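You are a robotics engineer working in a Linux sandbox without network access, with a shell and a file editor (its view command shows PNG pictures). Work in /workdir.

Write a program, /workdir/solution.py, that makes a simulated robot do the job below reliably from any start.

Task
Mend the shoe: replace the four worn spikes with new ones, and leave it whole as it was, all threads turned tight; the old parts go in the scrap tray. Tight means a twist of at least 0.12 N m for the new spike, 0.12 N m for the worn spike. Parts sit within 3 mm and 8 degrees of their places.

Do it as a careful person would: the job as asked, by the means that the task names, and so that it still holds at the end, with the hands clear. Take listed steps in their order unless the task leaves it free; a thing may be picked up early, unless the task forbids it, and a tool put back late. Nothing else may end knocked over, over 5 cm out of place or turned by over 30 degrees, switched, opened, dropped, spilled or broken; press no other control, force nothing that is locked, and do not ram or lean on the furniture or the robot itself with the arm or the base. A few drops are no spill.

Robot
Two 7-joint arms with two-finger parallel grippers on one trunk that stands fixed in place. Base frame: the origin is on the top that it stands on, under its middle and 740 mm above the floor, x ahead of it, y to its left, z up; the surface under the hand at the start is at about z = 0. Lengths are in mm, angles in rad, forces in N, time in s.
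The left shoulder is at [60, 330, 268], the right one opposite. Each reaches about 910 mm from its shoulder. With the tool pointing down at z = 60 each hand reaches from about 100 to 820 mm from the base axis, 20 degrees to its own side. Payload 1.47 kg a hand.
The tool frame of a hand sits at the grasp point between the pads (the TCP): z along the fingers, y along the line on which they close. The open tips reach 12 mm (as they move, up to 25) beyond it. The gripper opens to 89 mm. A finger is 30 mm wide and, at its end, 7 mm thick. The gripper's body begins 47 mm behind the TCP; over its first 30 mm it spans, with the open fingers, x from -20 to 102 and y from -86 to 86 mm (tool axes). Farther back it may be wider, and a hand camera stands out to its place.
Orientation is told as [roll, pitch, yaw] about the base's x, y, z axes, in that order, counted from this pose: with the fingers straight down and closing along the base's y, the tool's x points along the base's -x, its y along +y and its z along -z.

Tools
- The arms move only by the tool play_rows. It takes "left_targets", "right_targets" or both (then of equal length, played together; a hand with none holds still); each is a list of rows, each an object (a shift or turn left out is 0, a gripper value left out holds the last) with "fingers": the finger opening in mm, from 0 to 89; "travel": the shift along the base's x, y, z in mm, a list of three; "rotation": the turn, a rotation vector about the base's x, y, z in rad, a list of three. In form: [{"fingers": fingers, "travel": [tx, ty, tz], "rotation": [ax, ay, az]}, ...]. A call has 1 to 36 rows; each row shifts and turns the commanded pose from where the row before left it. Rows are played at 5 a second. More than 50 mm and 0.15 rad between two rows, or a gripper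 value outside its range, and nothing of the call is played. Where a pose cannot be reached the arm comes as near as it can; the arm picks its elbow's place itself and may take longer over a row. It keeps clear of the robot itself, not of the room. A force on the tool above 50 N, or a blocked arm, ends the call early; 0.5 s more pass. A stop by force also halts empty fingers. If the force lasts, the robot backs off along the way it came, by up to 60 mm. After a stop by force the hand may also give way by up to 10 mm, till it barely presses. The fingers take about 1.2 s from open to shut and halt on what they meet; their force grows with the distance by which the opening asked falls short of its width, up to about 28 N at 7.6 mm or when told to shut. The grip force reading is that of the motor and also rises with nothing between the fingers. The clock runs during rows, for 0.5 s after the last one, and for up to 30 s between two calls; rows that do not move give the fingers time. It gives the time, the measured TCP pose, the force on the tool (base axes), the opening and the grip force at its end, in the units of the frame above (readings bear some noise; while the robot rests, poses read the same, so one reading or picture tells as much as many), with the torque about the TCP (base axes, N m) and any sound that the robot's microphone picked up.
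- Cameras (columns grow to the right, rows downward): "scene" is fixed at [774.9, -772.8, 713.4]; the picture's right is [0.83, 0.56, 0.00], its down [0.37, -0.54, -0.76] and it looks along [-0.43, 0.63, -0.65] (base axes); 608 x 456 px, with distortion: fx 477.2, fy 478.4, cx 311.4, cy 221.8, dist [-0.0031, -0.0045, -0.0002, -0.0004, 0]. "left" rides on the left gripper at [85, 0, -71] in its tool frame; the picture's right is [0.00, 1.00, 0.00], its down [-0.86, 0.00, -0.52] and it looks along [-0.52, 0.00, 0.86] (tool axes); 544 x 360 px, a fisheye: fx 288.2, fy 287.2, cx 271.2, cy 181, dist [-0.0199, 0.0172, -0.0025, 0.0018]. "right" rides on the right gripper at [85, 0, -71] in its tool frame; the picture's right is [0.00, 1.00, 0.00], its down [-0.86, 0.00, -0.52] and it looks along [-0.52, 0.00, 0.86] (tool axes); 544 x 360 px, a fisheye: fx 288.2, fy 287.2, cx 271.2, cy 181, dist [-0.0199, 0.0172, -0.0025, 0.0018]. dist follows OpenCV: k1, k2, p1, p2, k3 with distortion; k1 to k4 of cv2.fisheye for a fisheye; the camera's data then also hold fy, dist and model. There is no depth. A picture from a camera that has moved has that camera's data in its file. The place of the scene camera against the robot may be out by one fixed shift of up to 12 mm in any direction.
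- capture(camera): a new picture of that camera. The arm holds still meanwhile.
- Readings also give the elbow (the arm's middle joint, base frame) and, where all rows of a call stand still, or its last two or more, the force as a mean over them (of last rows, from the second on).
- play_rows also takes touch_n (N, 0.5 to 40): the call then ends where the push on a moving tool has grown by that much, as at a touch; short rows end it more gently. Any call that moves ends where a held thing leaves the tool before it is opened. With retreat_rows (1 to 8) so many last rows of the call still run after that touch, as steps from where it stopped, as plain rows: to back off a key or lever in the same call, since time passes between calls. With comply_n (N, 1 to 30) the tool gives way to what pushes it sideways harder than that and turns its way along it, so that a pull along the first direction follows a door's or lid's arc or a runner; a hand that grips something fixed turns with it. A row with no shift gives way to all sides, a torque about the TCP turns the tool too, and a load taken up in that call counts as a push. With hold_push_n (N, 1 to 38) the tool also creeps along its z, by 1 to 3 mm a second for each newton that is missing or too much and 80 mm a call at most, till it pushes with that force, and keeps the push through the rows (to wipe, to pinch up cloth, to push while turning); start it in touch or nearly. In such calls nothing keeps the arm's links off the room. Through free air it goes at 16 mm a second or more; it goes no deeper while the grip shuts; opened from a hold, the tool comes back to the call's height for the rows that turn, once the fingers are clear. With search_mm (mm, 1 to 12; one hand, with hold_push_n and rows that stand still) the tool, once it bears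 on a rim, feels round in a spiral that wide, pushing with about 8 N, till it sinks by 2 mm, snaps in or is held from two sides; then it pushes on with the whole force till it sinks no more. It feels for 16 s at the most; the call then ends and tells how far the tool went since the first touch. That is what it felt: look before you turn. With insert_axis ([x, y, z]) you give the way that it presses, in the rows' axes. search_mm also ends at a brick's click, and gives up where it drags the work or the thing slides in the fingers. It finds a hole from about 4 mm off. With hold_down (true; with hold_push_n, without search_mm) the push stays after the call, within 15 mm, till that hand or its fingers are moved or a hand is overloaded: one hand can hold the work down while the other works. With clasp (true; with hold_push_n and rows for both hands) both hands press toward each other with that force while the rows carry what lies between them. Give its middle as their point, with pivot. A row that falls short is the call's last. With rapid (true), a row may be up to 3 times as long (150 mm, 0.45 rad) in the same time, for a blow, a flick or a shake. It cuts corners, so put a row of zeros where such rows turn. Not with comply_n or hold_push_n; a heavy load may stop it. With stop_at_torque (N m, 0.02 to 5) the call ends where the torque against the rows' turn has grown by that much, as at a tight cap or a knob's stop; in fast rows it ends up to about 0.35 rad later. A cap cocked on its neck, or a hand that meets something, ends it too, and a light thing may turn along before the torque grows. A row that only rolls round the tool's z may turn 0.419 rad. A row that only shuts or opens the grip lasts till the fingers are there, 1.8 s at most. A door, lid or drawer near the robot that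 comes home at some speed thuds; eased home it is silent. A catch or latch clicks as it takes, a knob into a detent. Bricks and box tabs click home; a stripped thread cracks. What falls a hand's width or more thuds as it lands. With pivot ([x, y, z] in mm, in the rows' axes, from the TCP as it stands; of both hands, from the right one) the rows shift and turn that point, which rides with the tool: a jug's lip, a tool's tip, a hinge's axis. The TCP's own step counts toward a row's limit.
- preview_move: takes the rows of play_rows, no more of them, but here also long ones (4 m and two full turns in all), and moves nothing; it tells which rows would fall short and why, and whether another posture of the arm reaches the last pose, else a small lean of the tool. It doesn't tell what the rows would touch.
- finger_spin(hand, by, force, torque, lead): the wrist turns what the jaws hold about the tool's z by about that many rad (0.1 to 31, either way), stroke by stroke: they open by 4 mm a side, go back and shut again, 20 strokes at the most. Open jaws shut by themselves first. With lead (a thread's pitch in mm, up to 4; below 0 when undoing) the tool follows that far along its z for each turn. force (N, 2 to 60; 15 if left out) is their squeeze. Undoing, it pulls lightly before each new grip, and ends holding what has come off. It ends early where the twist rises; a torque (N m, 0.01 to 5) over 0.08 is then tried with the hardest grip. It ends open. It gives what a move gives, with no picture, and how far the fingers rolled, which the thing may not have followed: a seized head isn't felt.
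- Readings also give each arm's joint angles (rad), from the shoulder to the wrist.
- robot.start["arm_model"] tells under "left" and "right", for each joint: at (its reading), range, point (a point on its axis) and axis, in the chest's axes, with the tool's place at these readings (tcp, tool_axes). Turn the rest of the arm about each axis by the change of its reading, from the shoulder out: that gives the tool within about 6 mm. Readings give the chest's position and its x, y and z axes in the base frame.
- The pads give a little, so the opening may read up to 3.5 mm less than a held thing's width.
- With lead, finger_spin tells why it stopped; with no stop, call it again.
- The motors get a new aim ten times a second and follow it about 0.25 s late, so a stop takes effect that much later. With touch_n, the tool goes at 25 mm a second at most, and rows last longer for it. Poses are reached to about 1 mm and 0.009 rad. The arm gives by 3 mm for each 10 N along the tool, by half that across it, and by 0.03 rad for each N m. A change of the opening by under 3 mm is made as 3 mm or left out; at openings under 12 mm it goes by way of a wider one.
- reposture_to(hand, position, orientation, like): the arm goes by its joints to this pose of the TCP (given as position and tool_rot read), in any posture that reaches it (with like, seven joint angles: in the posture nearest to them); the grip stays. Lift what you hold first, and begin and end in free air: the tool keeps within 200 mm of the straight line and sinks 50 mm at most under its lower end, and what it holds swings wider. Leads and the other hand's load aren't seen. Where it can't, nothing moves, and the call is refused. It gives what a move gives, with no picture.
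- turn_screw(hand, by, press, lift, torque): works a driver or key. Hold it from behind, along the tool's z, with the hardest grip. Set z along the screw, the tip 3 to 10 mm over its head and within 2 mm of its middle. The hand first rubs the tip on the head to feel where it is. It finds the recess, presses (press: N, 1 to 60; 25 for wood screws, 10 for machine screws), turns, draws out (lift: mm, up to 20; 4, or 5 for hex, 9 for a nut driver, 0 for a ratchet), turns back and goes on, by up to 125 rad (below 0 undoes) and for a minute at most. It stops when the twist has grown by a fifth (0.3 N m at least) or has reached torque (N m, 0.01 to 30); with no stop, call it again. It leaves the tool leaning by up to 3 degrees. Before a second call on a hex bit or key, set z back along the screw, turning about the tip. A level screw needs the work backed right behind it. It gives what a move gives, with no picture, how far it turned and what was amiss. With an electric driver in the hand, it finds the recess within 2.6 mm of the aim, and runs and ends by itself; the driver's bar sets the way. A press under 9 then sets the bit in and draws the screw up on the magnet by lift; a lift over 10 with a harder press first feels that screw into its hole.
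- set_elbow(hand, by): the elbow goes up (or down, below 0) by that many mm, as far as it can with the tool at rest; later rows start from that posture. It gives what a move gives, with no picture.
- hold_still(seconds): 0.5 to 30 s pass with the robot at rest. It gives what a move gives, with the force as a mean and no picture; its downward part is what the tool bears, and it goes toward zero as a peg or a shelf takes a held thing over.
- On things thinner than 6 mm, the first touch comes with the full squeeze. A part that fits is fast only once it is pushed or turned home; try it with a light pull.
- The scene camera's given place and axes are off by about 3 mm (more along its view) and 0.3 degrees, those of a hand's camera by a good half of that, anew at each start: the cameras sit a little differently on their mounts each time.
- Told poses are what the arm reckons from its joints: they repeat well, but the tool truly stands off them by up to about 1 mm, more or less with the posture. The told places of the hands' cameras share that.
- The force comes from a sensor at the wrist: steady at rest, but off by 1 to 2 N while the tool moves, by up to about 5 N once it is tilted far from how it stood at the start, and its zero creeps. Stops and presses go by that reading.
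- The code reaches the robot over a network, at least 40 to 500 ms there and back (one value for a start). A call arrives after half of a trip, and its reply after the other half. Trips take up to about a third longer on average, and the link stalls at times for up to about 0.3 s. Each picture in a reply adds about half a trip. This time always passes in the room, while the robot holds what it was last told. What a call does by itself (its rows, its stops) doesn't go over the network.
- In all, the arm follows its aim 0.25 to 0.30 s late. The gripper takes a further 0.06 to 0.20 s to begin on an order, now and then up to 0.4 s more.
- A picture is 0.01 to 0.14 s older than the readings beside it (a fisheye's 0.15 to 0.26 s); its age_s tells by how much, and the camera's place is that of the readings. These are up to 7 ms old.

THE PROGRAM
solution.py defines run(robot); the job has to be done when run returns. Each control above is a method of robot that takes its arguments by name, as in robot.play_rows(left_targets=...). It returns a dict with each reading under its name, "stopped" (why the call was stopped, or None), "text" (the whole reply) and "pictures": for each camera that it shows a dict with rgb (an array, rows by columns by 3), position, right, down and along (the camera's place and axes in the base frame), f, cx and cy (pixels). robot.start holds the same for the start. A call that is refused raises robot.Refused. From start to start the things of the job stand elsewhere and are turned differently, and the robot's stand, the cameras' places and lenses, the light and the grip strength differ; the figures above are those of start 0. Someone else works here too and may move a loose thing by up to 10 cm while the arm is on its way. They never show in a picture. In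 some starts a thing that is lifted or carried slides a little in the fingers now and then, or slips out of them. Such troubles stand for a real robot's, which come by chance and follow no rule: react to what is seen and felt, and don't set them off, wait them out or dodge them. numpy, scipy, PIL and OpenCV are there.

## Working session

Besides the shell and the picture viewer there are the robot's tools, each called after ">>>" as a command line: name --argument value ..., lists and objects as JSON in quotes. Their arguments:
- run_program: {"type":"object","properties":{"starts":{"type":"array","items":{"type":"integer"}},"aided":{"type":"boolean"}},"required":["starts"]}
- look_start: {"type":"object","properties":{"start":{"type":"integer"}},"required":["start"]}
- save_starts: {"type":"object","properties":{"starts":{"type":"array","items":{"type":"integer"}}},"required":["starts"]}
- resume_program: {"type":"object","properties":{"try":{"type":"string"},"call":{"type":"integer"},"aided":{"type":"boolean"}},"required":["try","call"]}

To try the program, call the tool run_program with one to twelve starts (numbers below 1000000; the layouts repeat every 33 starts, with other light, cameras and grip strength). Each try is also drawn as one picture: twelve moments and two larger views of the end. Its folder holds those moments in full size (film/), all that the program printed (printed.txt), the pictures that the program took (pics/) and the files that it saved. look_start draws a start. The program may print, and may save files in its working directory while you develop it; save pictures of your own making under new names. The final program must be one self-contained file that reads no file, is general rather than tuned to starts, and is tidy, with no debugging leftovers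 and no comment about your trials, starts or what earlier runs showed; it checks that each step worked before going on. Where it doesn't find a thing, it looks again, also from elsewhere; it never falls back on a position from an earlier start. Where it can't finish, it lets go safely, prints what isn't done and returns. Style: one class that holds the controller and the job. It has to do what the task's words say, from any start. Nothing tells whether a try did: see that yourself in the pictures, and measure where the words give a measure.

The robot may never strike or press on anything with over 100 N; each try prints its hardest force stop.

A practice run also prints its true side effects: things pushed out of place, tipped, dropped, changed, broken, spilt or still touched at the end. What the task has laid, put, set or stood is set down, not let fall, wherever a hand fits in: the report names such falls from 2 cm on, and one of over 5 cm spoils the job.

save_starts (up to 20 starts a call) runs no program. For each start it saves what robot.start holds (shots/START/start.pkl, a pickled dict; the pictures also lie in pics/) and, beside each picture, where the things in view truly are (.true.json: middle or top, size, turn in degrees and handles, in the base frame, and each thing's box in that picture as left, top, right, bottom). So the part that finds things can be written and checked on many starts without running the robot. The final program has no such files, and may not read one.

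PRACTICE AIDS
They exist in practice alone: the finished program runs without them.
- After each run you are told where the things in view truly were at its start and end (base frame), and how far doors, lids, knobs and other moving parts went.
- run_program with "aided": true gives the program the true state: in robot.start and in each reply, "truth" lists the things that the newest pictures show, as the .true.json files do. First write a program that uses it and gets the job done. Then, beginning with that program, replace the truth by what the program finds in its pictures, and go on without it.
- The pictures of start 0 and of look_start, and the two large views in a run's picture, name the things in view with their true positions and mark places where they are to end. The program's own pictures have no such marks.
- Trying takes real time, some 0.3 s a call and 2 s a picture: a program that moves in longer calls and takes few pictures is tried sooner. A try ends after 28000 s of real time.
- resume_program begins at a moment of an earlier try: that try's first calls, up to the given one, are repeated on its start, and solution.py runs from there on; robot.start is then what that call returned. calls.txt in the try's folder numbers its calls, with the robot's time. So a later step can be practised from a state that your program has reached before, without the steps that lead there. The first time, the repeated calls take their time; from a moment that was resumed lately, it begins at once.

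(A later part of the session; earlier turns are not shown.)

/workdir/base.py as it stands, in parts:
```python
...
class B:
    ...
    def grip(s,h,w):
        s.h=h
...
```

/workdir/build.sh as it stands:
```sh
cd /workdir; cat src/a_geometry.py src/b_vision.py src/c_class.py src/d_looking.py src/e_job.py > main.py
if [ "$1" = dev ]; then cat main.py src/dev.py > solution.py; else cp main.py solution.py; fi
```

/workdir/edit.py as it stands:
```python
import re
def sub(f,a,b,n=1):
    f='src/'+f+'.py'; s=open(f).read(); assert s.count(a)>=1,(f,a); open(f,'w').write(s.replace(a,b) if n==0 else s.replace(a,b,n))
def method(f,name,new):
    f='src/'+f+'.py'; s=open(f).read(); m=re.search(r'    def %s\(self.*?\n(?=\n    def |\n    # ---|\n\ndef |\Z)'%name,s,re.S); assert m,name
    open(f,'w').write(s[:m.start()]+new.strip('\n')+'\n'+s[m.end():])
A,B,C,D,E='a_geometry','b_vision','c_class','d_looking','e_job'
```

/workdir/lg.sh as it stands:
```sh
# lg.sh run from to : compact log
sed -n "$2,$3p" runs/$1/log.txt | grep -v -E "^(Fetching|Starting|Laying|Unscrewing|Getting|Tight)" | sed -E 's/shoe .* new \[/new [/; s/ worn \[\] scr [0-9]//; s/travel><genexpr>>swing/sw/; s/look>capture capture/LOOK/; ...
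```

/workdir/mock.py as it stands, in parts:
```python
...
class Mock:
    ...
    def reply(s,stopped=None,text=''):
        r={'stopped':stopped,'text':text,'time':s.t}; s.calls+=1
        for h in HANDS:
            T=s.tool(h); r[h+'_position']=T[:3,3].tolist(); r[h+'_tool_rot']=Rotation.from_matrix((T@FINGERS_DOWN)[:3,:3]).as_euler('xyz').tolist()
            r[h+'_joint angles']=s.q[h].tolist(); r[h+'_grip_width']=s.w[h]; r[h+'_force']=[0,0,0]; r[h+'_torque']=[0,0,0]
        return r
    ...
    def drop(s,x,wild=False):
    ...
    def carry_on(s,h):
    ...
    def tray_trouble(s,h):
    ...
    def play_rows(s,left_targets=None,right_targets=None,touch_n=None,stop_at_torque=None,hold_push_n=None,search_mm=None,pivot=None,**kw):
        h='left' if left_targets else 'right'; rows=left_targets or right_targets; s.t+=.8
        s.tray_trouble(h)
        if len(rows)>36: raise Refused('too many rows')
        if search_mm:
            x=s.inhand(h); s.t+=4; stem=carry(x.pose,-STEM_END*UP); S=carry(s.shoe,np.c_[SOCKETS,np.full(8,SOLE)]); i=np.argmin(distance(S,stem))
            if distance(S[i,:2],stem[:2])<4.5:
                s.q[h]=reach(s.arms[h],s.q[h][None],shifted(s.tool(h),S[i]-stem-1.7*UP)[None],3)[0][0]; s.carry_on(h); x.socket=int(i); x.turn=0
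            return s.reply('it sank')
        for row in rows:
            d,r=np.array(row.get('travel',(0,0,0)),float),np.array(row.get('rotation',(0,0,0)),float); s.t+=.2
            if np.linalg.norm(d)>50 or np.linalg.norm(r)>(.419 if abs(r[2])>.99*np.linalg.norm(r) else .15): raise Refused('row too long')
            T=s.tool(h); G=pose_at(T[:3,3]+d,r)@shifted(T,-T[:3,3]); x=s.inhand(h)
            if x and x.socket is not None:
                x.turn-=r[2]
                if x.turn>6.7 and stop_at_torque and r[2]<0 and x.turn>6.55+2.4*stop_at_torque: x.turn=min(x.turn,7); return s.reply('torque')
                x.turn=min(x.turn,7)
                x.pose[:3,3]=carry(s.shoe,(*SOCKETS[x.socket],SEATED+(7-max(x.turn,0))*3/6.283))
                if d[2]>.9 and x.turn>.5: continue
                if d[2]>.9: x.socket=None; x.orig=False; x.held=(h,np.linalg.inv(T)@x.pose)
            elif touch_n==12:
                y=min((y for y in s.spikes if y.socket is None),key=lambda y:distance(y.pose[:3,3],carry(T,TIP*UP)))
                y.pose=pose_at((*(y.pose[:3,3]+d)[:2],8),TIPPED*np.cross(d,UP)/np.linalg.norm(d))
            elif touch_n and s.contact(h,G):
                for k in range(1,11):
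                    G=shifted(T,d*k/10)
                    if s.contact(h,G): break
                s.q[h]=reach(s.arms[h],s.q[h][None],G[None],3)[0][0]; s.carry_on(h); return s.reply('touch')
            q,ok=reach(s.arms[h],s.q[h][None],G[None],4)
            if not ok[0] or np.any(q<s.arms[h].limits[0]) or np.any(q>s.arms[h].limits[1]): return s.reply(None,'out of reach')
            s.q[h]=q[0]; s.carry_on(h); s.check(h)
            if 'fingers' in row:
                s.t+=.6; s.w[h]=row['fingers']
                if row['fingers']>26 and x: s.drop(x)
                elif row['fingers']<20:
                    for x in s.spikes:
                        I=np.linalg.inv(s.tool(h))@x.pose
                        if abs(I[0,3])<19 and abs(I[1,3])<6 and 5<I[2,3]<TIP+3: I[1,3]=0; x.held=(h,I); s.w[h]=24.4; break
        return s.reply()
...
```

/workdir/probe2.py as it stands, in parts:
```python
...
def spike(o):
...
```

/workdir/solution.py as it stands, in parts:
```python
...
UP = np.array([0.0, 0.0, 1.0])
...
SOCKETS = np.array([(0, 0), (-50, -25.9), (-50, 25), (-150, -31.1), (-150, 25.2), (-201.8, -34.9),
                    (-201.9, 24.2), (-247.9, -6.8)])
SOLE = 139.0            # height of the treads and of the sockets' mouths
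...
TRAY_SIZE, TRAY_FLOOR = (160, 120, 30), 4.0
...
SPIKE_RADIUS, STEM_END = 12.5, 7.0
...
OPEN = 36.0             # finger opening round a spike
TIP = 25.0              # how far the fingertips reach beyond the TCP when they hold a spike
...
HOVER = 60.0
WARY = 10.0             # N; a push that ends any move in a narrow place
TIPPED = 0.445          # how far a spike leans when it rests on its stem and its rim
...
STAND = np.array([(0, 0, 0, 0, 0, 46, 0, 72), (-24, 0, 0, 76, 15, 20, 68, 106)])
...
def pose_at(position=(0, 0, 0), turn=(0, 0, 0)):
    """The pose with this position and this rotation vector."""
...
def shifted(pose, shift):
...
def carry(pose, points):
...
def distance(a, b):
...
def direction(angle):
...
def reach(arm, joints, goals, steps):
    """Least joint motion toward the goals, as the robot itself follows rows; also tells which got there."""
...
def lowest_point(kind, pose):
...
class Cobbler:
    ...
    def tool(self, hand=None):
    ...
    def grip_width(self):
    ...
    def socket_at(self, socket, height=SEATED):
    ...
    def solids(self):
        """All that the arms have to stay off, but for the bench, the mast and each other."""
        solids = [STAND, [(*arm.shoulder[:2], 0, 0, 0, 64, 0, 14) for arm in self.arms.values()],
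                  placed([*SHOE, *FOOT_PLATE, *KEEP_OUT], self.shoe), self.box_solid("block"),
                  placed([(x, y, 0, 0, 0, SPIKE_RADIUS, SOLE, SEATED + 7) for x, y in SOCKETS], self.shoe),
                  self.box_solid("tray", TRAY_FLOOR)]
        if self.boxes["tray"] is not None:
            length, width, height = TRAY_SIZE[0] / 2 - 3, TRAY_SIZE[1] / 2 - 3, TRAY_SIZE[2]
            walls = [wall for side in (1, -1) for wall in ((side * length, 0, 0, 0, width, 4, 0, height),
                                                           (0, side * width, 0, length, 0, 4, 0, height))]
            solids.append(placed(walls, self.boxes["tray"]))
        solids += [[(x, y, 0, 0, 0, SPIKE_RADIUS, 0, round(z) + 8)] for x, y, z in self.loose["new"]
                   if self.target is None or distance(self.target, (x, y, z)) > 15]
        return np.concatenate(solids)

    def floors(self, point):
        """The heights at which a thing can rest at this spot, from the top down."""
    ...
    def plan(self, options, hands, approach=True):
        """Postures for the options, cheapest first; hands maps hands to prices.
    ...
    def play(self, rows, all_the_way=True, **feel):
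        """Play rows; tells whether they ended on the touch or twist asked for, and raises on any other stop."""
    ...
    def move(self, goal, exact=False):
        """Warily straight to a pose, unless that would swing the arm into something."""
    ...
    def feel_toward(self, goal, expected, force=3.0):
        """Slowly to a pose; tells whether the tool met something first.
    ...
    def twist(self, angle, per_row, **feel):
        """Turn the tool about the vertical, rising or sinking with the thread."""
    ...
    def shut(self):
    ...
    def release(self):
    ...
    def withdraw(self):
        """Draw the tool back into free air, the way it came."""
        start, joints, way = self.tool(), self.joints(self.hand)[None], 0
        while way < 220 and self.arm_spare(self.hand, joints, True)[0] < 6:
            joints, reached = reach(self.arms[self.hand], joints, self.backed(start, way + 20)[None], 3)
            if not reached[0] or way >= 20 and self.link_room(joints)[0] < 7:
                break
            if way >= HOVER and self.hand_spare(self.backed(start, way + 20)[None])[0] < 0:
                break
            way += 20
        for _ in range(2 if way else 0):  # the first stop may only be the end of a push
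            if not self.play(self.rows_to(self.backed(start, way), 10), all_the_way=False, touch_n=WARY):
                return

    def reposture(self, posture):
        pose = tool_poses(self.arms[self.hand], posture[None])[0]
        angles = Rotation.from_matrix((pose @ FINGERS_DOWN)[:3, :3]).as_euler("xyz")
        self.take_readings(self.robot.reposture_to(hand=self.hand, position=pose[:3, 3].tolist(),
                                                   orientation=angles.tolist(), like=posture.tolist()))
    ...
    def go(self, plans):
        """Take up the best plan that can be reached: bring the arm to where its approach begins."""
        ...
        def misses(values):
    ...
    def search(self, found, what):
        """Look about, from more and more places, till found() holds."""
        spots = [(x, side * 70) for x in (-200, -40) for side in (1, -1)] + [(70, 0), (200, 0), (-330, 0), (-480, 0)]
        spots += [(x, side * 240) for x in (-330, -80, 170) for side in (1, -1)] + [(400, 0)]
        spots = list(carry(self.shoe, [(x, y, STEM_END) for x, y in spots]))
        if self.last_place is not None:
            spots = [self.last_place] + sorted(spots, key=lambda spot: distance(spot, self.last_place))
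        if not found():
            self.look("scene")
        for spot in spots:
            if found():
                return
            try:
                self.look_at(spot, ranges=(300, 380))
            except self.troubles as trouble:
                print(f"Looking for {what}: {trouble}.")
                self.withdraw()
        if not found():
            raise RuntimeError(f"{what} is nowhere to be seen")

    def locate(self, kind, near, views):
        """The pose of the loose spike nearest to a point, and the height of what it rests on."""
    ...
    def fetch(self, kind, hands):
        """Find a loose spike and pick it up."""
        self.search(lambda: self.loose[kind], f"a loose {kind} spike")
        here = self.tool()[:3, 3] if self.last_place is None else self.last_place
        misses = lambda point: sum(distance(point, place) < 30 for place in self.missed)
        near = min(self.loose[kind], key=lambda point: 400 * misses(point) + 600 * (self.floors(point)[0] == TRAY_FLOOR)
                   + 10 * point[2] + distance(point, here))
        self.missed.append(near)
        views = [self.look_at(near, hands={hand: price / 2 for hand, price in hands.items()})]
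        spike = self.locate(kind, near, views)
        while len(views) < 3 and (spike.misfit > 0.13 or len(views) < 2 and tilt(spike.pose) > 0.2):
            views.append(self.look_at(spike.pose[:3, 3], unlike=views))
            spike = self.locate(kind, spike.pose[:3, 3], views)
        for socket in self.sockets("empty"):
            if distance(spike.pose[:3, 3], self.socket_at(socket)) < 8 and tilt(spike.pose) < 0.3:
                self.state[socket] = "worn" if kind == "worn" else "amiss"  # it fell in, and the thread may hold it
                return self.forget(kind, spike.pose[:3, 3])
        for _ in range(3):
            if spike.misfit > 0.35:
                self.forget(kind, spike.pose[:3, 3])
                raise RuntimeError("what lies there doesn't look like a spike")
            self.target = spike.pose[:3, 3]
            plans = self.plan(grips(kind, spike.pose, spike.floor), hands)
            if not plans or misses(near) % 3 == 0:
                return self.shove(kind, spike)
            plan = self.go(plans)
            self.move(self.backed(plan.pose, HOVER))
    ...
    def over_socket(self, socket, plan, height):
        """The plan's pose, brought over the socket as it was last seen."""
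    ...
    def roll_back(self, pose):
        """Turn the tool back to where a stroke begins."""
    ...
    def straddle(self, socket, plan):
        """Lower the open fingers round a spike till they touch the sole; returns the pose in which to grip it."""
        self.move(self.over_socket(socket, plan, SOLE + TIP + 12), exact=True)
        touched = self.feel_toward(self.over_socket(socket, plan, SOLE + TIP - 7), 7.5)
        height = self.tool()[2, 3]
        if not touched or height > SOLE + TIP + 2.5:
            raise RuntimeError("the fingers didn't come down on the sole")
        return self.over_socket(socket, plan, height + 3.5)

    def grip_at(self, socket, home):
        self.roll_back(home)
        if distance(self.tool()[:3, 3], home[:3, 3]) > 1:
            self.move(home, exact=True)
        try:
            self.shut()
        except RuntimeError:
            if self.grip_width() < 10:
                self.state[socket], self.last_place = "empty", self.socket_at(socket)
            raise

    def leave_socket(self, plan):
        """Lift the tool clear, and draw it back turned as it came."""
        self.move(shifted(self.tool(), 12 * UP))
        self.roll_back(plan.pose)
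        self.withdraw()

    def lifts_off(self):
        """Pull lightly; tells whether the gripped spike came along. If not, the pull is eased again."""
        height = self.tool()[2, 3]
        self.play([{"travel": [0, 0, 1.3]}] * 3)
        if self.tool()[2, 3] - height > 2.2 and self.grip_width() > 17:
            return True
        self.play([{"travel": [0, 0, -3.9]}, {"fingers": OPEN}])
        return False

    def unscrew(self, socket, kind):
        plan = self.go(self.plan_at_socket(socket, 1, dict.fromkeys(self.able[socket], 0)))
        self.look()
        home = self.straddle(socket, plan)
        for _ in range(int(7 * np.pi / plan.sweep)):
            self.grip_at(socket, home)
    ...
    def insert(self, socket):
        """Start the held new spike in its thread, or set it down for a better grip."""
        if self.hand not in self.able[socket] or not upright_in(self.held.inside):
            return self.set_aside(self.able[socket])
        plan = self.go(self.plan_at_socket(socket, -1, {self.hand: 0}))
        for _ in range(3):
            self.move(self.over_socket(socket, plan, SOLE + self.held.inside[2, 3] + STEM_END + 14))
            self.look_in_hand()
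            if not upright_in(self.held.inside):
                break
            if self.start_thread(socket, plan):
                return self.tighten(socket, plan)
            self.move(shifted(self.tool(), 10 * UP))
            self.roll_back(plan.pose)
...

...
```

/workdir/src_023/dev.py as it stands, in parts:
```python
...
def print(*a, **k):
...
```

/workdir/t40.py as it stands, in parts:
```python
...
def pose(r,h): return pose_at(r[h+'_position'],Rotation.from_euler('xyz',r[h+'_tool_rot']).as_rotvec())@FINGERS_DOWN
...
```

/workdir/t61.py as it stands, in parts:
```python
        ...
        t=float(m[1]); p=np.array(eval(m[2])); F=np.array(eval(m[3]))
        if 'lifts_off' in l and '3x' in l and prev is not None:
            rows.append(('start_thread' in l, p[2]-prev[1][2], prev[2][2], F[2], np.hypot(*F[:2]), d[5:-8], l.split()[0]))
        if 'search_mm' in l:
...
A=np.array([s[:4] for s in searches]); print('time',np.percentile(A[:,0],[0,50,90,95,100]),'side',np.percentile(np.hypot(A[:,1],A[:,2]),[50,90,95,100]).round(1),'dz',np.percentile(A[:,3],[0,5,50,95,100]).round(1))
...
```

```bash
cd /workdir; sh lg.sh 024_start119 59 163 200 | grep -v "swing\|withdraw" | cut -c1-190; echo ...; sh lg.sh 024_start119 480 596 200 | grep "locate\|inside\|==\|release\|shut"
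```

```text
== fetching a new spike for socket 1
46 look_at>LOOK left
   new [[372, 224, 7], [297, 135, 7], [228, 63, 7], [-38, 168, 7]]
   locate 1 [373.6 222.9   7. ] tilt 0 misfit 0.058 floor 0.0 truth [374, 223, 7] tilt 0 err [-0.4 -0.1  0. ]
48 fetch>move l 1x{'travel': [-0.34, -0.15, -0.07]} {'touch_n': 10.0} t 106.9 p [401.6, 195.2, 80.4] F [-0.2, -0.3, -0.1] w 35.8  
49 fetch>LOOK left
   new [[297, 135, 7], [372, 224, 7], [228, 63, 7]]
   locate 2 [373.66 222.51   7.  ] tilt 0 misfit 0.052 floor 0.0 truth [374, 223, 7] tilt 0 err [-0.34 -0.49  0.  ]
50 fetch>pick_up>move l 5x{'travel': [-3.28, 3.16, -6.59]} {'touch_n': 10.0} t 110.0 p [384.8, 211.3, 46.7] F [0, -0.3, 0.5] w 35.8  
51 fetch>pick_up>feel_toward l 13x{'travel': [-0.59, 0.6, -1.2]} {'touch_n': 5} t 113.3 p [376.6, 219, 31.9] F [0, 0, 0.3] w 35.8  
52 fetch>pick_up>shut l 1x{'fingers': 0}  t 114.8 p [376.6, 219, 32] F [0.1, 0, -0.1] w 0.0  
  That failed: the fingers didn't close on a spike's rim.
53 back_off>release l 1x{'fingers': 36.0}  t 116.4 p [376.6, 219, 32] F [0, 0, -0.1] w 35.8  
55 back_off>LOOK scene
   new [[390, 302, 7], [297, 135, 7], [374, 223, 7], [228, 63, 7]]
56 back_off>LOOK left
   new [[298, 135, 7], [390, 307, 7], [228, 63, 7]]
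== FAILED
== fetching a new spike for socket 1
58 look_at>LOOK left
   new [[390, 304, 7], [299, 135, 7], [229, 63, 7]]
   locate 1 [392.8  301.89   7.82] tilt 25 misfit 0.091 floor 0.0 truth [392, 303, 8] tilt 25 err [ 0.8  -1.11 -0.18]
60 look_at>LOOK left
   new [[388, 302, 7]]
   locate 2 [392.55 303.37   7.82] tilt 25 misfit 0.081 floor 0.0 truth [392, 303, 8] tilt 25 err [ 0.55  0.37 -0.18]
61 fetch>shove l 1x{'fingers': 0}  t 132.2 p [497.4, 383.3, 134.1] F [0.3, -0.3, 0.6] w 0.0  
63 fetch>shove>move l 9x{'travel': [-7.81, 1.64, -3.97]} {'touch_n': 10.0} t 139.7 p [399.6, 314.8, 42.8] F [0.1, 0, 0.4] w 0.0  
64 fetch>shove>feel_toward l 10x{'travel': [-0.02, -0.02, -1.39]} {'touch_n': 3.0} t 142.7 p [399.9, 315.1, 30] F [0.2, 0.2, 1.1] w 0.0  ["STOP 10 touch
65 fetch>shove l 17x{'travel': [0.76, -2.84, 0]} {'touch_n': 12} t 146.8 p [413.2, 267.2, 30.4] F [0.1, 0.2, 0.5] w 0.0  
66 fetch>shove>move l 2x{'travel': [0, 0, 6]} {'touch_n': 10.0} t 148.0 p [413.1, 267.3, 42.2] F [0, 0, 0.3] w 0.0  
67 fetch>shove>move l 5x{'travel': [-2.74, 9.46, 0.14]} {'touch_n': 10.0} t 150.9 p [399.2, 314.1, 42.4] F [-0.6, 0.1, 0.1] w 0.0  
68 fetch>shove>move l 9x{'travel': [7.83, -1.58, 4.02]} {'touch_n': 10.0} t 154.9 p [469.9, 299.9, 78.7] F [0.2, -0.2, 0.2] w 0.0  
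70 fetch>shove>release l 1x{'fingers': 36.0}  t 160.1 p [497.4, 384, 133.8] F [0.5, -0.2, 0.3] w 35.8  
== fetching a new spike for socket 1
72 look_at>LOOK left
   new [[399, 255, 7], [299, 135, 7]]
   locate 1 [401.79 255.65   7.8 ] tilt 25 misfit 0.080 floor 0.0 truth [401, 255, 8] tilt 26 err [ 0.79  0.65 -0.2 ]
74 look_at>LOOK left
   new [[230, 63, 7], [299, 136, 7], [400, 257, 7]]
   locate 2 [401.42 254.35   7.82] tilt 25 misfit 0.082 floor 0.0 truth [401, 255, 8] tilt 26 err [ 0.42 -0.65 -0.18]
76 fetch>move l 3x{'travel': [-5.65, -0.28, -3.54]} {'touch_n': 10.0} t 171.8 p [463, 255.6, 61.6] F [0, 0.2, 0.3] w 35.8  
77 fetch>LOOK left
   new [[230, 63, 7], [300, 135, 7], [400, 257, 7]]
   locate 3 [401.13 255.76   7.81] tilt 25 misfit 0.089 floor 0.0 truth [401, 255, 8] tilt 26 err [ 0.13  0.76 -0.19]
78 fetch>pick_up>move l 5x{'travel': [-6.62, 0.18, -4.5]} {'touch_n': 10.0} t 176.0 p [430.3, 256.4, 39.2] F [0, 0.2, 0.5] w 35.8  
79 fetch>pick_up>feel_toward l 14x{'travel': [-1.22, -0.02, -0.79]} {'touch_n': 5} t 179.6 p [413.6, 256.5, 27.9] F [0.5, 0.2, 0.3] w 35.8  
80 fetch>pick_up>shut l 1x{'fingers': 0}  t 180.9 p [413.6, 256.5, 28] F [0.6, 0.2, 0.4] w 26.9  
82 look_in_hand>LOOK left
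   new [[229, 62, 7], [300, 135, 7]]
   inside [-10.14   0.    21.46] axis [ 0.69  0.41 -0.59] truth [468, 257, 50] tilt 26 err [0.62 1.25 0.41]
== starting a new spike in socket 1
85 set_aside>put_down>move l 6x{'travel': [-3.4, -0.11, -9.3]} {'touch_n': 10.0} t 196.7 p [514.1, 137.6, 53.5] F [0.2, -0.1, 0] w 26.9  
86 set_aside>put_down>feel_toward l 26x{'travel': [-0, 0.01, -1.48]} {'touch_n': 3.0} t 200.5 p [514.2, 137.1, 33.5] F [0.2, 0.2, 1.2] w 26.9  ["STOP 16 touch
87 set_aside>put_down>release l 1x{'fingers': 36.0}  t 201.8 p [514.1, 137.1, 33.4] F [0.3, 0.1, 0.5] w 35.8  
88 set_aside>put_down>move l 2x{'travel': [-0.05, 0.32, 9.75]} {'touch_n': 10.0} t 203.3 p [514.2, 138, 53.3] F [0.2, -0.1, 0] w 35.8  
== fetching a new spike for socket 1
91 look_at>LOOK left
   new [[524, 135, 7], [229, 62, 7], [300, 135, 7]]
   locate 1 [522.48 134.07   7.82] tilt 25 misfit 0.050 floor 0.0 truth [523, 134, 8] tilt 25 err [-0.52  0.07 -0.18]
93 look_at>LOOK left
   new [[523, 134, 7], [229, 63, 7], [300, 135, 7]]
   locate 2 [523.57 133.68   7.82] tilt 25 misfit 0.065 floor 0.0 truth [523, 134, 8] tilt 25 err [ 0.57 -0.32 -0.18]
95 fetch>move l 1x{'travel': [-0.19, -0.07, -0.45], 'rotation': [0, 0.01, -0]} {'touch_n': 10.0} t 217.2 p [529.3, 135.5, 90] F [-0.2, -0.6, 0.2] w 35.8  
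96 fetch>LOOK left
   new [[523, 133, 7], [229, 63, 7], [300, 135, 7]]
   locate 3 [523.5  133.98   7.82] tilt 25 misfit 0.069 floor 0.0 truth [523, 134, 8] tilt 25 err [ 0.5  -0.02 -0.18]
97 fetch>pick_up>move l 5x{'travel': [-0.01, 0.05, -8.01]} {'touch_n': 10.0} t 221.3 p [528.6, 135.3, 49.3] F [0.5, -0.5, 0.4] w 35.8  
98 fetch>pick_up>feel_toward l 13x{'travel': [0.05, 0.03, -1.49]} {'touch_n': 5} t 224.6 p [529.5, 135.6, 29.9] F [0, -0.3, 0.1] w 35.8  
99 fetch>pick_up>shut l 1x{'fingers': 0}  t 225.9 p [529.4, 135.6, 29.9] F [0, -0.3, 0.1] w 24.3  
101 look_in_hand>LOOK left
   new [[229, 63, 7], [300, 135, 7]]
   inside [-6.16  0.   22.06] axis [ 0.43  0.03 -0.9 ] truth [524, 134, 68] tilt 26 err [-0.42  0.23 -0.18]
== starting a new spike in socket 1
103 set_aside>put_down>move l 7x{'travel': [3.13, 1.85, -7.78]} {'touch_n': 10.0} t 235.4 p [462.4, 86.3, 50.1] F [0.3, -0.2, 0.1] w 24.3  
104 set_aside>put_down>feel_toward l 26x{'travel': [0.03, 0, -1.45]} {'touch_n': 3.0} t 239.5 p [462.4, 85.8, 29.9] F [0.1, -0.2, 0.3] w 24.3  ["STOP 17 touch
105 set_aside>put_down>release l 1x{'fingers': 36.0}  t 240.8 p [462.4, 85.8, 29.8] F [0.3, -0.2, 0] w 35.8  
106 set_aside>put_down>move l 3x{'travel': [0.26, 0.18, 6.91]} {'touch_n': 10.0} t 242.4 p [463.8, 86.7, 50.3] F [0.1, -0.4, 0] w 35.8  
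== fetching a new spike for socket 1
...
== fetching a new spike for socket 8
   locate 1 [-39.61 165.01   8.39] tilt 176 misfit 0.091 floor 0.0 truth [-38, 165, 7] tilt 180 err [-1.61  0.01  1.39]
   locate 2 [-38.57 164.74   8.38] tilt 176 misfit 0.087 floor 0.0 truth [-38, 165, 7] tilt 180 err [-0.57 -0.26  1.38]
   locate 3 [-38.93 164.76   8.27] tilt 176 misfit 0.087 floor 0.0 truth [-38, 165, 7] tilt 180 err [-0.93 -0.24  1.27]
370 fetch>pick_up>shut l 1x{'fingers': 0}  t 769.0 p [-51.3, 171.6, 27.6] F [-0.1, -0.5, 0.3] w 25.0  
   inside [-8.42  0.   22.41] axis [-0.87  0.03  0.5 ] truth [-96, 198, 51] tilt 180 err [-0.87  0.44  1.38]
== starting a new spike in socket 8
377 set_aside>put_down>release l 1x{'fingers': 36.0}  t 789.0 p [-264.3, 22.7, 32.8] F [0.2, -0.1, 0.2] w 36.5  
== fetching a new spike for socket 8
   locate 1 [-254.18   13.89   12.56] tilt 88 misfit 0.100 floor 0.0 truth [-254, 13, 13] tilt 90 err [-0.18  0.89 -0.44]
   locate 2 [-254.1    13.88   12.58] tilt 89 misfit 0.115 floor 0.0 truth [-254, 13, 13] tilt 90 err [-0.1   0.88 -0.42]
   locate 3 [-254.18   13.93   12.59] tilt 89 misfit 0.111 floor 0.0 truth [-254, 13, 13] tilt 90 err [-0.18  0.93 -0.41]
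389 fetch>pick_up>shut l 1x{'fingers': 0}  t 810.6 p [-250, 11, 32.9] F [-0.1, 0.1, 0.1] w 24.3  
   inside [ 5.04  0.   20.31] axis [-1.   -0.01 -0.02] truth [-254, 13, 52] tilt 90 err [-0.45  0.67  0.1 ]
== starting a new spike in socket 8
396 set_aside>put_down>release l 1x{'fingers': 36.0}  t 824.7 p [-257.8, 17.7, 31.1] F [0.1, -0.6, 0.1] w 36.5  
== fetching a new spike for socket 8
   locate 1 [-265.29   21.27    7.  ] tilt 0 misfit 0.060 floor 0.0 truth [-265, 21, 8] tilt 25 err [-0.29  0.27 -1.  ]
   locate 2 [-265.45   21.64    7.82] tilt 25 misfit 0.057 floor 0.0 truth [-265, 21, 8] tilt 25 err [-0.45  0.64 -0.18]
   locate 3 [-265.54   21.1     7.81] tilt 25 misfit 0.045 floor 0.0 truth [-265, 21, 8] tilt 25 err [-0.54  0.1  -0.19]
409 fetch>pick_up>shut l 1x{'fingers': 0}  t 845.1 p [-271.5, 19.6, 30] F [0.4, 0, 0.4] w 25.6  
   inside [-6.14  0.   22.19] axis [ 0.43  0.06 -0.9 ] truth [-265, 21, 68] tilt 26 err [-0.13  0.13  0.11]
== starting a new spike in socket 8
415 set_aside>put_down>release l 1x{'fingers': 36.0}  t 858.9 p [-249.2, 18.5, 30.3] F [0.2, -0.5, 0.6] w 35.8  
== fetching a new spike for socket 8
   locate 1 [-250.82   15.      7.  ] tilt 0 misfit 0.042 floor 0.0 truth [-250, 15, 7] tilt 0 err [-0.82 -0.    0.  ]
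   locate 2 [-250.79   14.61    7.  ] tilt 0 misfit 0.036 floor 0.0 truth [-250, 15, 7] tilt 0 err [-0.79 -0.39  0.  ]
425 fetch>pick_up>shut l 1x{'fingers': 0}  t 875.8 p [-250.3, 14.1, 29.3] F [0.3, -0.3, 0.3] w 25.0  
   inside [-0.51  0.   22.3 ] axis [-0. -0. -1.] truth [-250, 15, 68] tilt 0 err [ 0.   -0.59 -0.1 ]
== starting a new spike in socket 8
```

```bash
cd /workdir; cat >> t61.py <<'E'
print('needed', (A[:,3]<-1.2).sum(), 'of', len(A)); print(np.round(A[A[:,3]<-1.0],1).tolist()); print('far', np.round(A[np.hypot(A[:,1],A[:,2])>1.5],1).tolist())
E
python t61.py | tail -3
python - <<'E'
from edit import *
method(E,'grip_at','''
    def grip_at(self, socket, home):
        self.roll_back(home)
        if distance(self.tool()[:3, 3], home[:3, 3]) > 1:
            self.move(home, exact=True)
        try:
            self.shut()
        except RuntimeError:
            self.doubt(socket)
            raise

    def doubt(self, socket):
        """A spike isn't as it should be in its socket: count it as loose, so that it is looked at closely."""
        self.state[socket], self.last_place = "empty", self.socket_at(socket)
''')
sub(E,'''        if not touched or height > SOLE + TIP + 2.5:
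''','''        if not touched or height > SOLE + TIP + 2.5:
            if self.state[socket] != "worn":
                self.doubt(socket)
''')
method(E,'lifts_off','''
    def lifts_off(self):
        """Pull lightly; tells whether the gripped spike came along. If not, the hand eases off and lets go."""
        height = self.tool()[2, 3]
        for rows in (3, 2, 2, 2):
            self.play([{"travel": [0, 0, 1.3]}] * rows)
            rise, force = self.tool()[2, 3] - height, np.array(self.readings[self.hand + "_force"])
            if rise > 2.2 and force[2] > -PULL and self.grip_width() > 17:
                return True
            if force[2] <= -PULL:
                break
        self.play([{"travel": (GIVE * force).tolist()}, {"fingers": OPEN}])
        return False
''')
sub(E,'''        for _ in range(3):
            self.move(self.over_socket(socket, plan, SOLE + self.held''','''        for search in (0, 3, 5):
            self.move(self.over_socket(socket, plan, SOLE + self.held''')
sub(E,'if self.start_thread(socket, plan):','if self.start_thread(socket, plan, search):')
method(E,'start_thread','''
    def start_thread(self, socket, plan, search):
        """Set the stem in the socket, feeling round that far for it, and turn it under a light push.

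        Lets go if the spike then holds against a pull.
        """
        stem = carry(plan.pose @ self.held.inside, -STEM_END * UP)
        mouth = shifted(plan.pose, self.socket_at(socket, SOLE) - stem)
        self.move(shifted(mouth, 8 * UP), exact=True)
        if not self.feel_toward(shifted(mouth, -8 * UP), 11):
            return False
        spike, self.held = self.held, None  # from here on the thread may hold it, so a failure ends in letting go
        self.state[socket], self.turned[socket] = "started", -plan.sweep
        if search:
            self.play([{}] * 2, hold_push_n=8, search_mm=search)
        too_deep = self.tool()[2, 3] < SOLE + TIP + 0.6  # between the fingertips, so that they touch the sole
        along_pads = self.tool()[:3, 0]
        aside = (self.socket_at(socket) - self.tool()[:3, 3]) * (1, 1, 0) @ along_pads
        self.play([{"travel": [0, 0, -1.5]}])
        self.twist(plan.sweep, 0.14, pivot=(along_pads * aside * (abs(aside) > 1.5)).tolist())
        if self.lifts_off():
            spike.inside[2, 3] -= 4 * too_deep
            self.state[socket], self.held = "empty", spike
        return self.state[socket] == "started"
''')
sub(E,'''        self.withdraw()
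        if distance(self.tool()[:3, 3], grip[:3, 3]) < 8:
            self.release()
            raise RuntimeError("the spike is stuck")
''','''        self.withdraw()
''')
sub(C,'''all_the_way=False, touch_n=WARY):
                return
''','''all_the_way=False, touch_n=WARY):
                return
        if way and self.held and distance(self.tool()[:3, 3], start[:3, 3]) < 8:
            self.last_place = (self.tool() @ self.held.inside)[:3, 3]
            self.release()
            raise RuntimeError("the spike is stuck")
''')
sub(C,'''"""Draw the tool back into free air, the way it came."""''','''"""Draw the tool back into free air, the way it came; let go of a spike that won't come along."""''')
sub(C,'''        solids = [STAND, [(*arm''','''        solids = [STAND + (0, 0, 0, 0, 0, 11, 0, 11),  # the robot itself keeps that far from it
                  [(*arm''')
sub(E,'''        near = min(self.loose[kind], key=lambda point: 400 * misses(point) + 600 * (self.floors(point)[0] == TRAY_FLOOR)
                   + 10 * point[2] + distance(point, here))
''','''        later = lambda point: 600 * (self.floors(point)[0] == TRAY_FLOOR) + (10 * point[2] if point[2] < SOLE else -900)
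        near = min(self.loose[kind], key=lambda point: 400 * misses(point) + later(point) + distance(point, here))
''')
sub(E,'"""Find a loose spike and pick it up."""','"""Find a loose spike and pick it up; one that lies on the sole comes first, as it is in the way."""')
sub(A,'''WARY = 10.0 ''','''PULL = 3.5              # N; a spike that stays put under this pull is held by its thread
GIVE = np.array([0.15, 0.15, 0.3])  # how far the arm gives for each newton, with the fingers down
WARY = 10.0 ''')
E
grep -n "overhang" src/*.py; sh build.sh; awk 'length>120' solution.py
```

```text
needed 17 of 167
[[5.7, 0.7, -0.6, -2.0], [8.8, -5.5, 1.1, -1.2], [17.2, -1.6, -1.8, -1.5], [5.6, 2.5, -0.4, -1.3], [17.3, -0.2, 0.8, -2.1], [6.2, -0.6, -0.3, -2.2], [5.7, -0.4, -0.5, -1.2], [17.2, 0.1, 0.2, -1.3], [5.6, 0.0, -0.5, -1.8], [7.1, -0.5, 0.3, -2.2], [6.3, -0.4, -0.8, -1.7], [17.2, 0.3, 0.5, -1.9], [6.7, 2.0, 0.5, -1.2], [14.7, 0.1, -0.7, -2.3], [17.3, 0.2, 0.3, -1.1], [9.3, 4.2, -2.1, -2.3], [8.3, -1.5, -1.7, -1.9], [6.3, -0.8, -0.7, -1.8], [6.3, -0.2, -1.0, -1.6]]
far [[8.8, -5.5, 1.1, -1.2], [17.2, -1.6, -1.8, -1.5], [5.5, -1.4, -2.1, 0.1], [5.6, 2.5, -0.4, -1.3], [4.2, -1.3, -1.5, -1.0], [11.7, -2.0, -1.7, 0.1], [8.1, -1.9, -2.5, -0.8], [3.8, 1.8, -0.8, -1.0], [6.7, 2.0, 0.5, -1.2], [9.3, 4.2, -2.1, -2.3], [17.3, -1.4, 1.0, 0.0], [8.3, -1.5, -1.7, -1.9]]
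src/b_vision.py:264:            toe, face, overhang = (points[points[:, 2] < lowest + height] for height in (2.5, 6, 11))
src/b_vision.py:266:            price = 0.4 * abs(pitch) + abs(roll) + 0.04 * ((overhang @ ahead).max() - front)
```

```bash
cd /workdir; python - <<'E'
from edit import *
method(E,'start_thread','''
    def start_thread(self, socket, plan, search):
        """Set the stem in the socket and give it a first turn; lets go if the spike then holds against a pull."""
        stem = carry(plan.pose @ self.held.inside, -STEM_END * UP)
        mouth = shifted(plan.pose, self.socket_at(socket, SOLE) - stem)
        self.move(shifted(mouth, 8 * UP), exact=True)
        if not self.feel_toward(shifted(mouth, -8 * UP), 11):
            return False
        spike, self.held = self.held, None  # from here on the thread may hold it, so a failure ends in letting go
        self.state[socket], self.turned[socket] = "started", 0
        if self.tool()[2, 3] < SOLE + TIP + 0.6:  # the fingertips touch, so the spike sits too deep between them
            spike.inside[2, 3] -= 4
        else:
            self.first_turn(socket, plan, search)
        if self.lifts_off():
            self.state[socket], self.held = "empty", spike
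        return self.state[socket] == "started"

    def first_turn(self, socket, plan, search):
        """Feel round that far for the socket, if at all, and turn the spike about its stem under a light push."""
        if search:
            self.play([{}] * 2, hold_push_n=8, search_mm=search)
        along_pads = self.tool()[:3, 0]
        aside = (self.socket_at(socket) - self.tool()[:3, 3]) * (1, 1, 0) @ along_pads
        self.play([{"travel": [0, 0, -1.5]}])
        self.twist(plan.sweep, 0.14, pivot=(along_pads * aside * (abs(aside) > 1.5)).tolist())
        self.turned[socket] -= plan.sweep
''')
sub(B,'0.04 * ((overhang @ ahead).max() - front)','0.15 * ((overhang @ ahead).max() - front)')
s=open('mock.py').read()
s=s.replace("r[h+'_force']=[0,0,0];","r[h+'_force']=[0,0,getattr(s,'fz',0)];")
s=s.replace("        s.tray_trouble(h)\n","        s.tray_trouble(h); s.fz=0\n")
s=s.replace("if d[2]>.9 and x.turn>.5: continue","if d[2]>.9 and x.turn>.5: s.fz=-8; continue\n                if d[2]<-2 and not r.any(): continue")
s=s.replace("""s.q[h]=reach(s.arms[h],s.q[h][None],G[None],3)[0][0]; s.carry_on(h); return s.reply('touch')""",
"""s.q[h]=reach(s.arms[h],s.q[h][None],G[None],3)[0][0]; s.carry_on(h)
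                if x and x.kind=='new' and x.pose[2,3]>100:
                    stem=carry(x.pose,-STEM_END*UP); S=carry(s.shoe,np.c_[SOCKETS,np.full(8,SOLE)]); i=np.argmin(distance(S,stem))
                    if distance(S[i,:2],stem[:2])<1.2:
                        s.q[h]=reach(s.arms[h],s.q[h][None],shifted(s.tool(h),S[i]-stem-1.7*UP)[None],3)[0][0]; s.carry_on(h); x.socket=int(i); x.turn=0
                        if os.environ.get('TOPPLE') and not getattr(s,'toppled',0): s.toppled=1; s.victim=x
                return s.reply('touch')""")
s=s.replace("""if row['fingers']>26 and x: s.drop(x)""","""if row['fingers']>26 and x:
                    s.drop(x)
                    if getattr(s,'victim',None) is x:
                        s.victim=None; x.socket=None; a=s.rng.uniform(0,6.3); x.pose=pose_at(x.pose[:3,3]+9*direction(a),float(os.environ['TOPPLE'])*direction(s.rng.uniform(0,6.3))); x.pose[2,3]+=SOLE-lowest_point('new',x.pose); print('   [toppled]',x.pose[:3,3])""")
open('mock.py','w').write(s)
E
sh build.sh; awk 'length>120' solution.py; export OMP_NUM_THREADS=1; (TOPPLE=1.57 python mock.py 0 22 13 > mt1.txt 2>&1 &) ; TOPPLE=0.445 python mock.py 1 26 5 > mt2.txt 2>&1; sleep 100; cat mt1.txt mt2.txt
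```

```text
0 OK  sim 752s calls 381 pics 54 minclear 16.7 top 301 edge 117 falls [] cpu 74s
        [toppled] [ 461.51 -342.    151.42]
       That failed: the fingers didn't close on a spike's rim.
1 OK  sim 779s calls 388 pics 52 minclear 12.8 top 315 edge 201 falls [] cpu 77s
        [toppled] [ 407.95 -267.05  146.82]
       That failed: the fingers didn't close on a spike's rim.
26 OK  sim 871s calls 440 pics 55 minclear 8.6 top 325 edge 156 falls [] cpu 93s
        [toppled] [ 193.4  -163.01  146.82]
       That failed: the fingers didn't close on a spike's rim.
5 OK  sim 776s calls 385 pics 53 minclear 9.5 top 332 edge 165 falls [] cpu 69s
        [toppled] [ 240.41 -147.67  146.82]
       That failed: the fingers didn't close on a spike's rim.
```

```bash
cd /workdir && cat mt1.txt | tail -30; awk 'length>120' solution.py | head; wc -l solution.py; ls runs | tail -5; ps aux | grep mock | head
```

```text
0 OK  sim 752s calls 381 pics 54 minclear 16.7 top 301 edge 117 falls [] cpu 74s
        [toppled] [ 461.51 -342.    151.42]
       That failed: the fingers didn't close on a spike's rim.
22 BAD sim 987s calls 460 pics 118 minclear 2.2 top 260 edge 215 falls [] cpu 353s
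        [toppled] [200.86 -67.62 151.61]
       That failed: the fingers didn't close on a spike's rim.
       That failed: there is no free way for the arm.
         [close] 2.2 left ['play', 'move', 'shove', 'fetch', 'attempt'] L 7 r 11.0 [ 52. -59.  65.] [-0.35 -1.71  1.66  1.75  0.76  1.74  1.76]
       That failed: no hand can get there.
       That failed: no hand can get there.
       That failed: no hand can get there.
       That failed: no hand can get there.
       That failed: no hand can get there.
       That failed: no hand can get there.
       That failed: no hand can get there.
       That failed: no hand can get there.
       That failed: no hand can get there.
       That failed: no hand can get there.
       That failed: no hand can get there.
       That failed: no hand can get there.
       That failed: no hand can get there.
       That failed: no hand can get there.
       That failed: no hand can get there.
       That failed: no hand can get there.
     Not done: socket 8 is empty.
13 OK  sim 779s calls 385 pics 52 minclear 12.0 top 403 edge 252 falls [] cpu 57s
        [toppled] [234.18 176.2  151.58]
       That failed: the fingers didn't close on a spike's rim.
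1736 solution.py
029_start121
030_start121
031_start121
032_start121
m4
agent    11578  0.0  0.0   4320  2672 ?        S    16:01   0:00 grep mock
```

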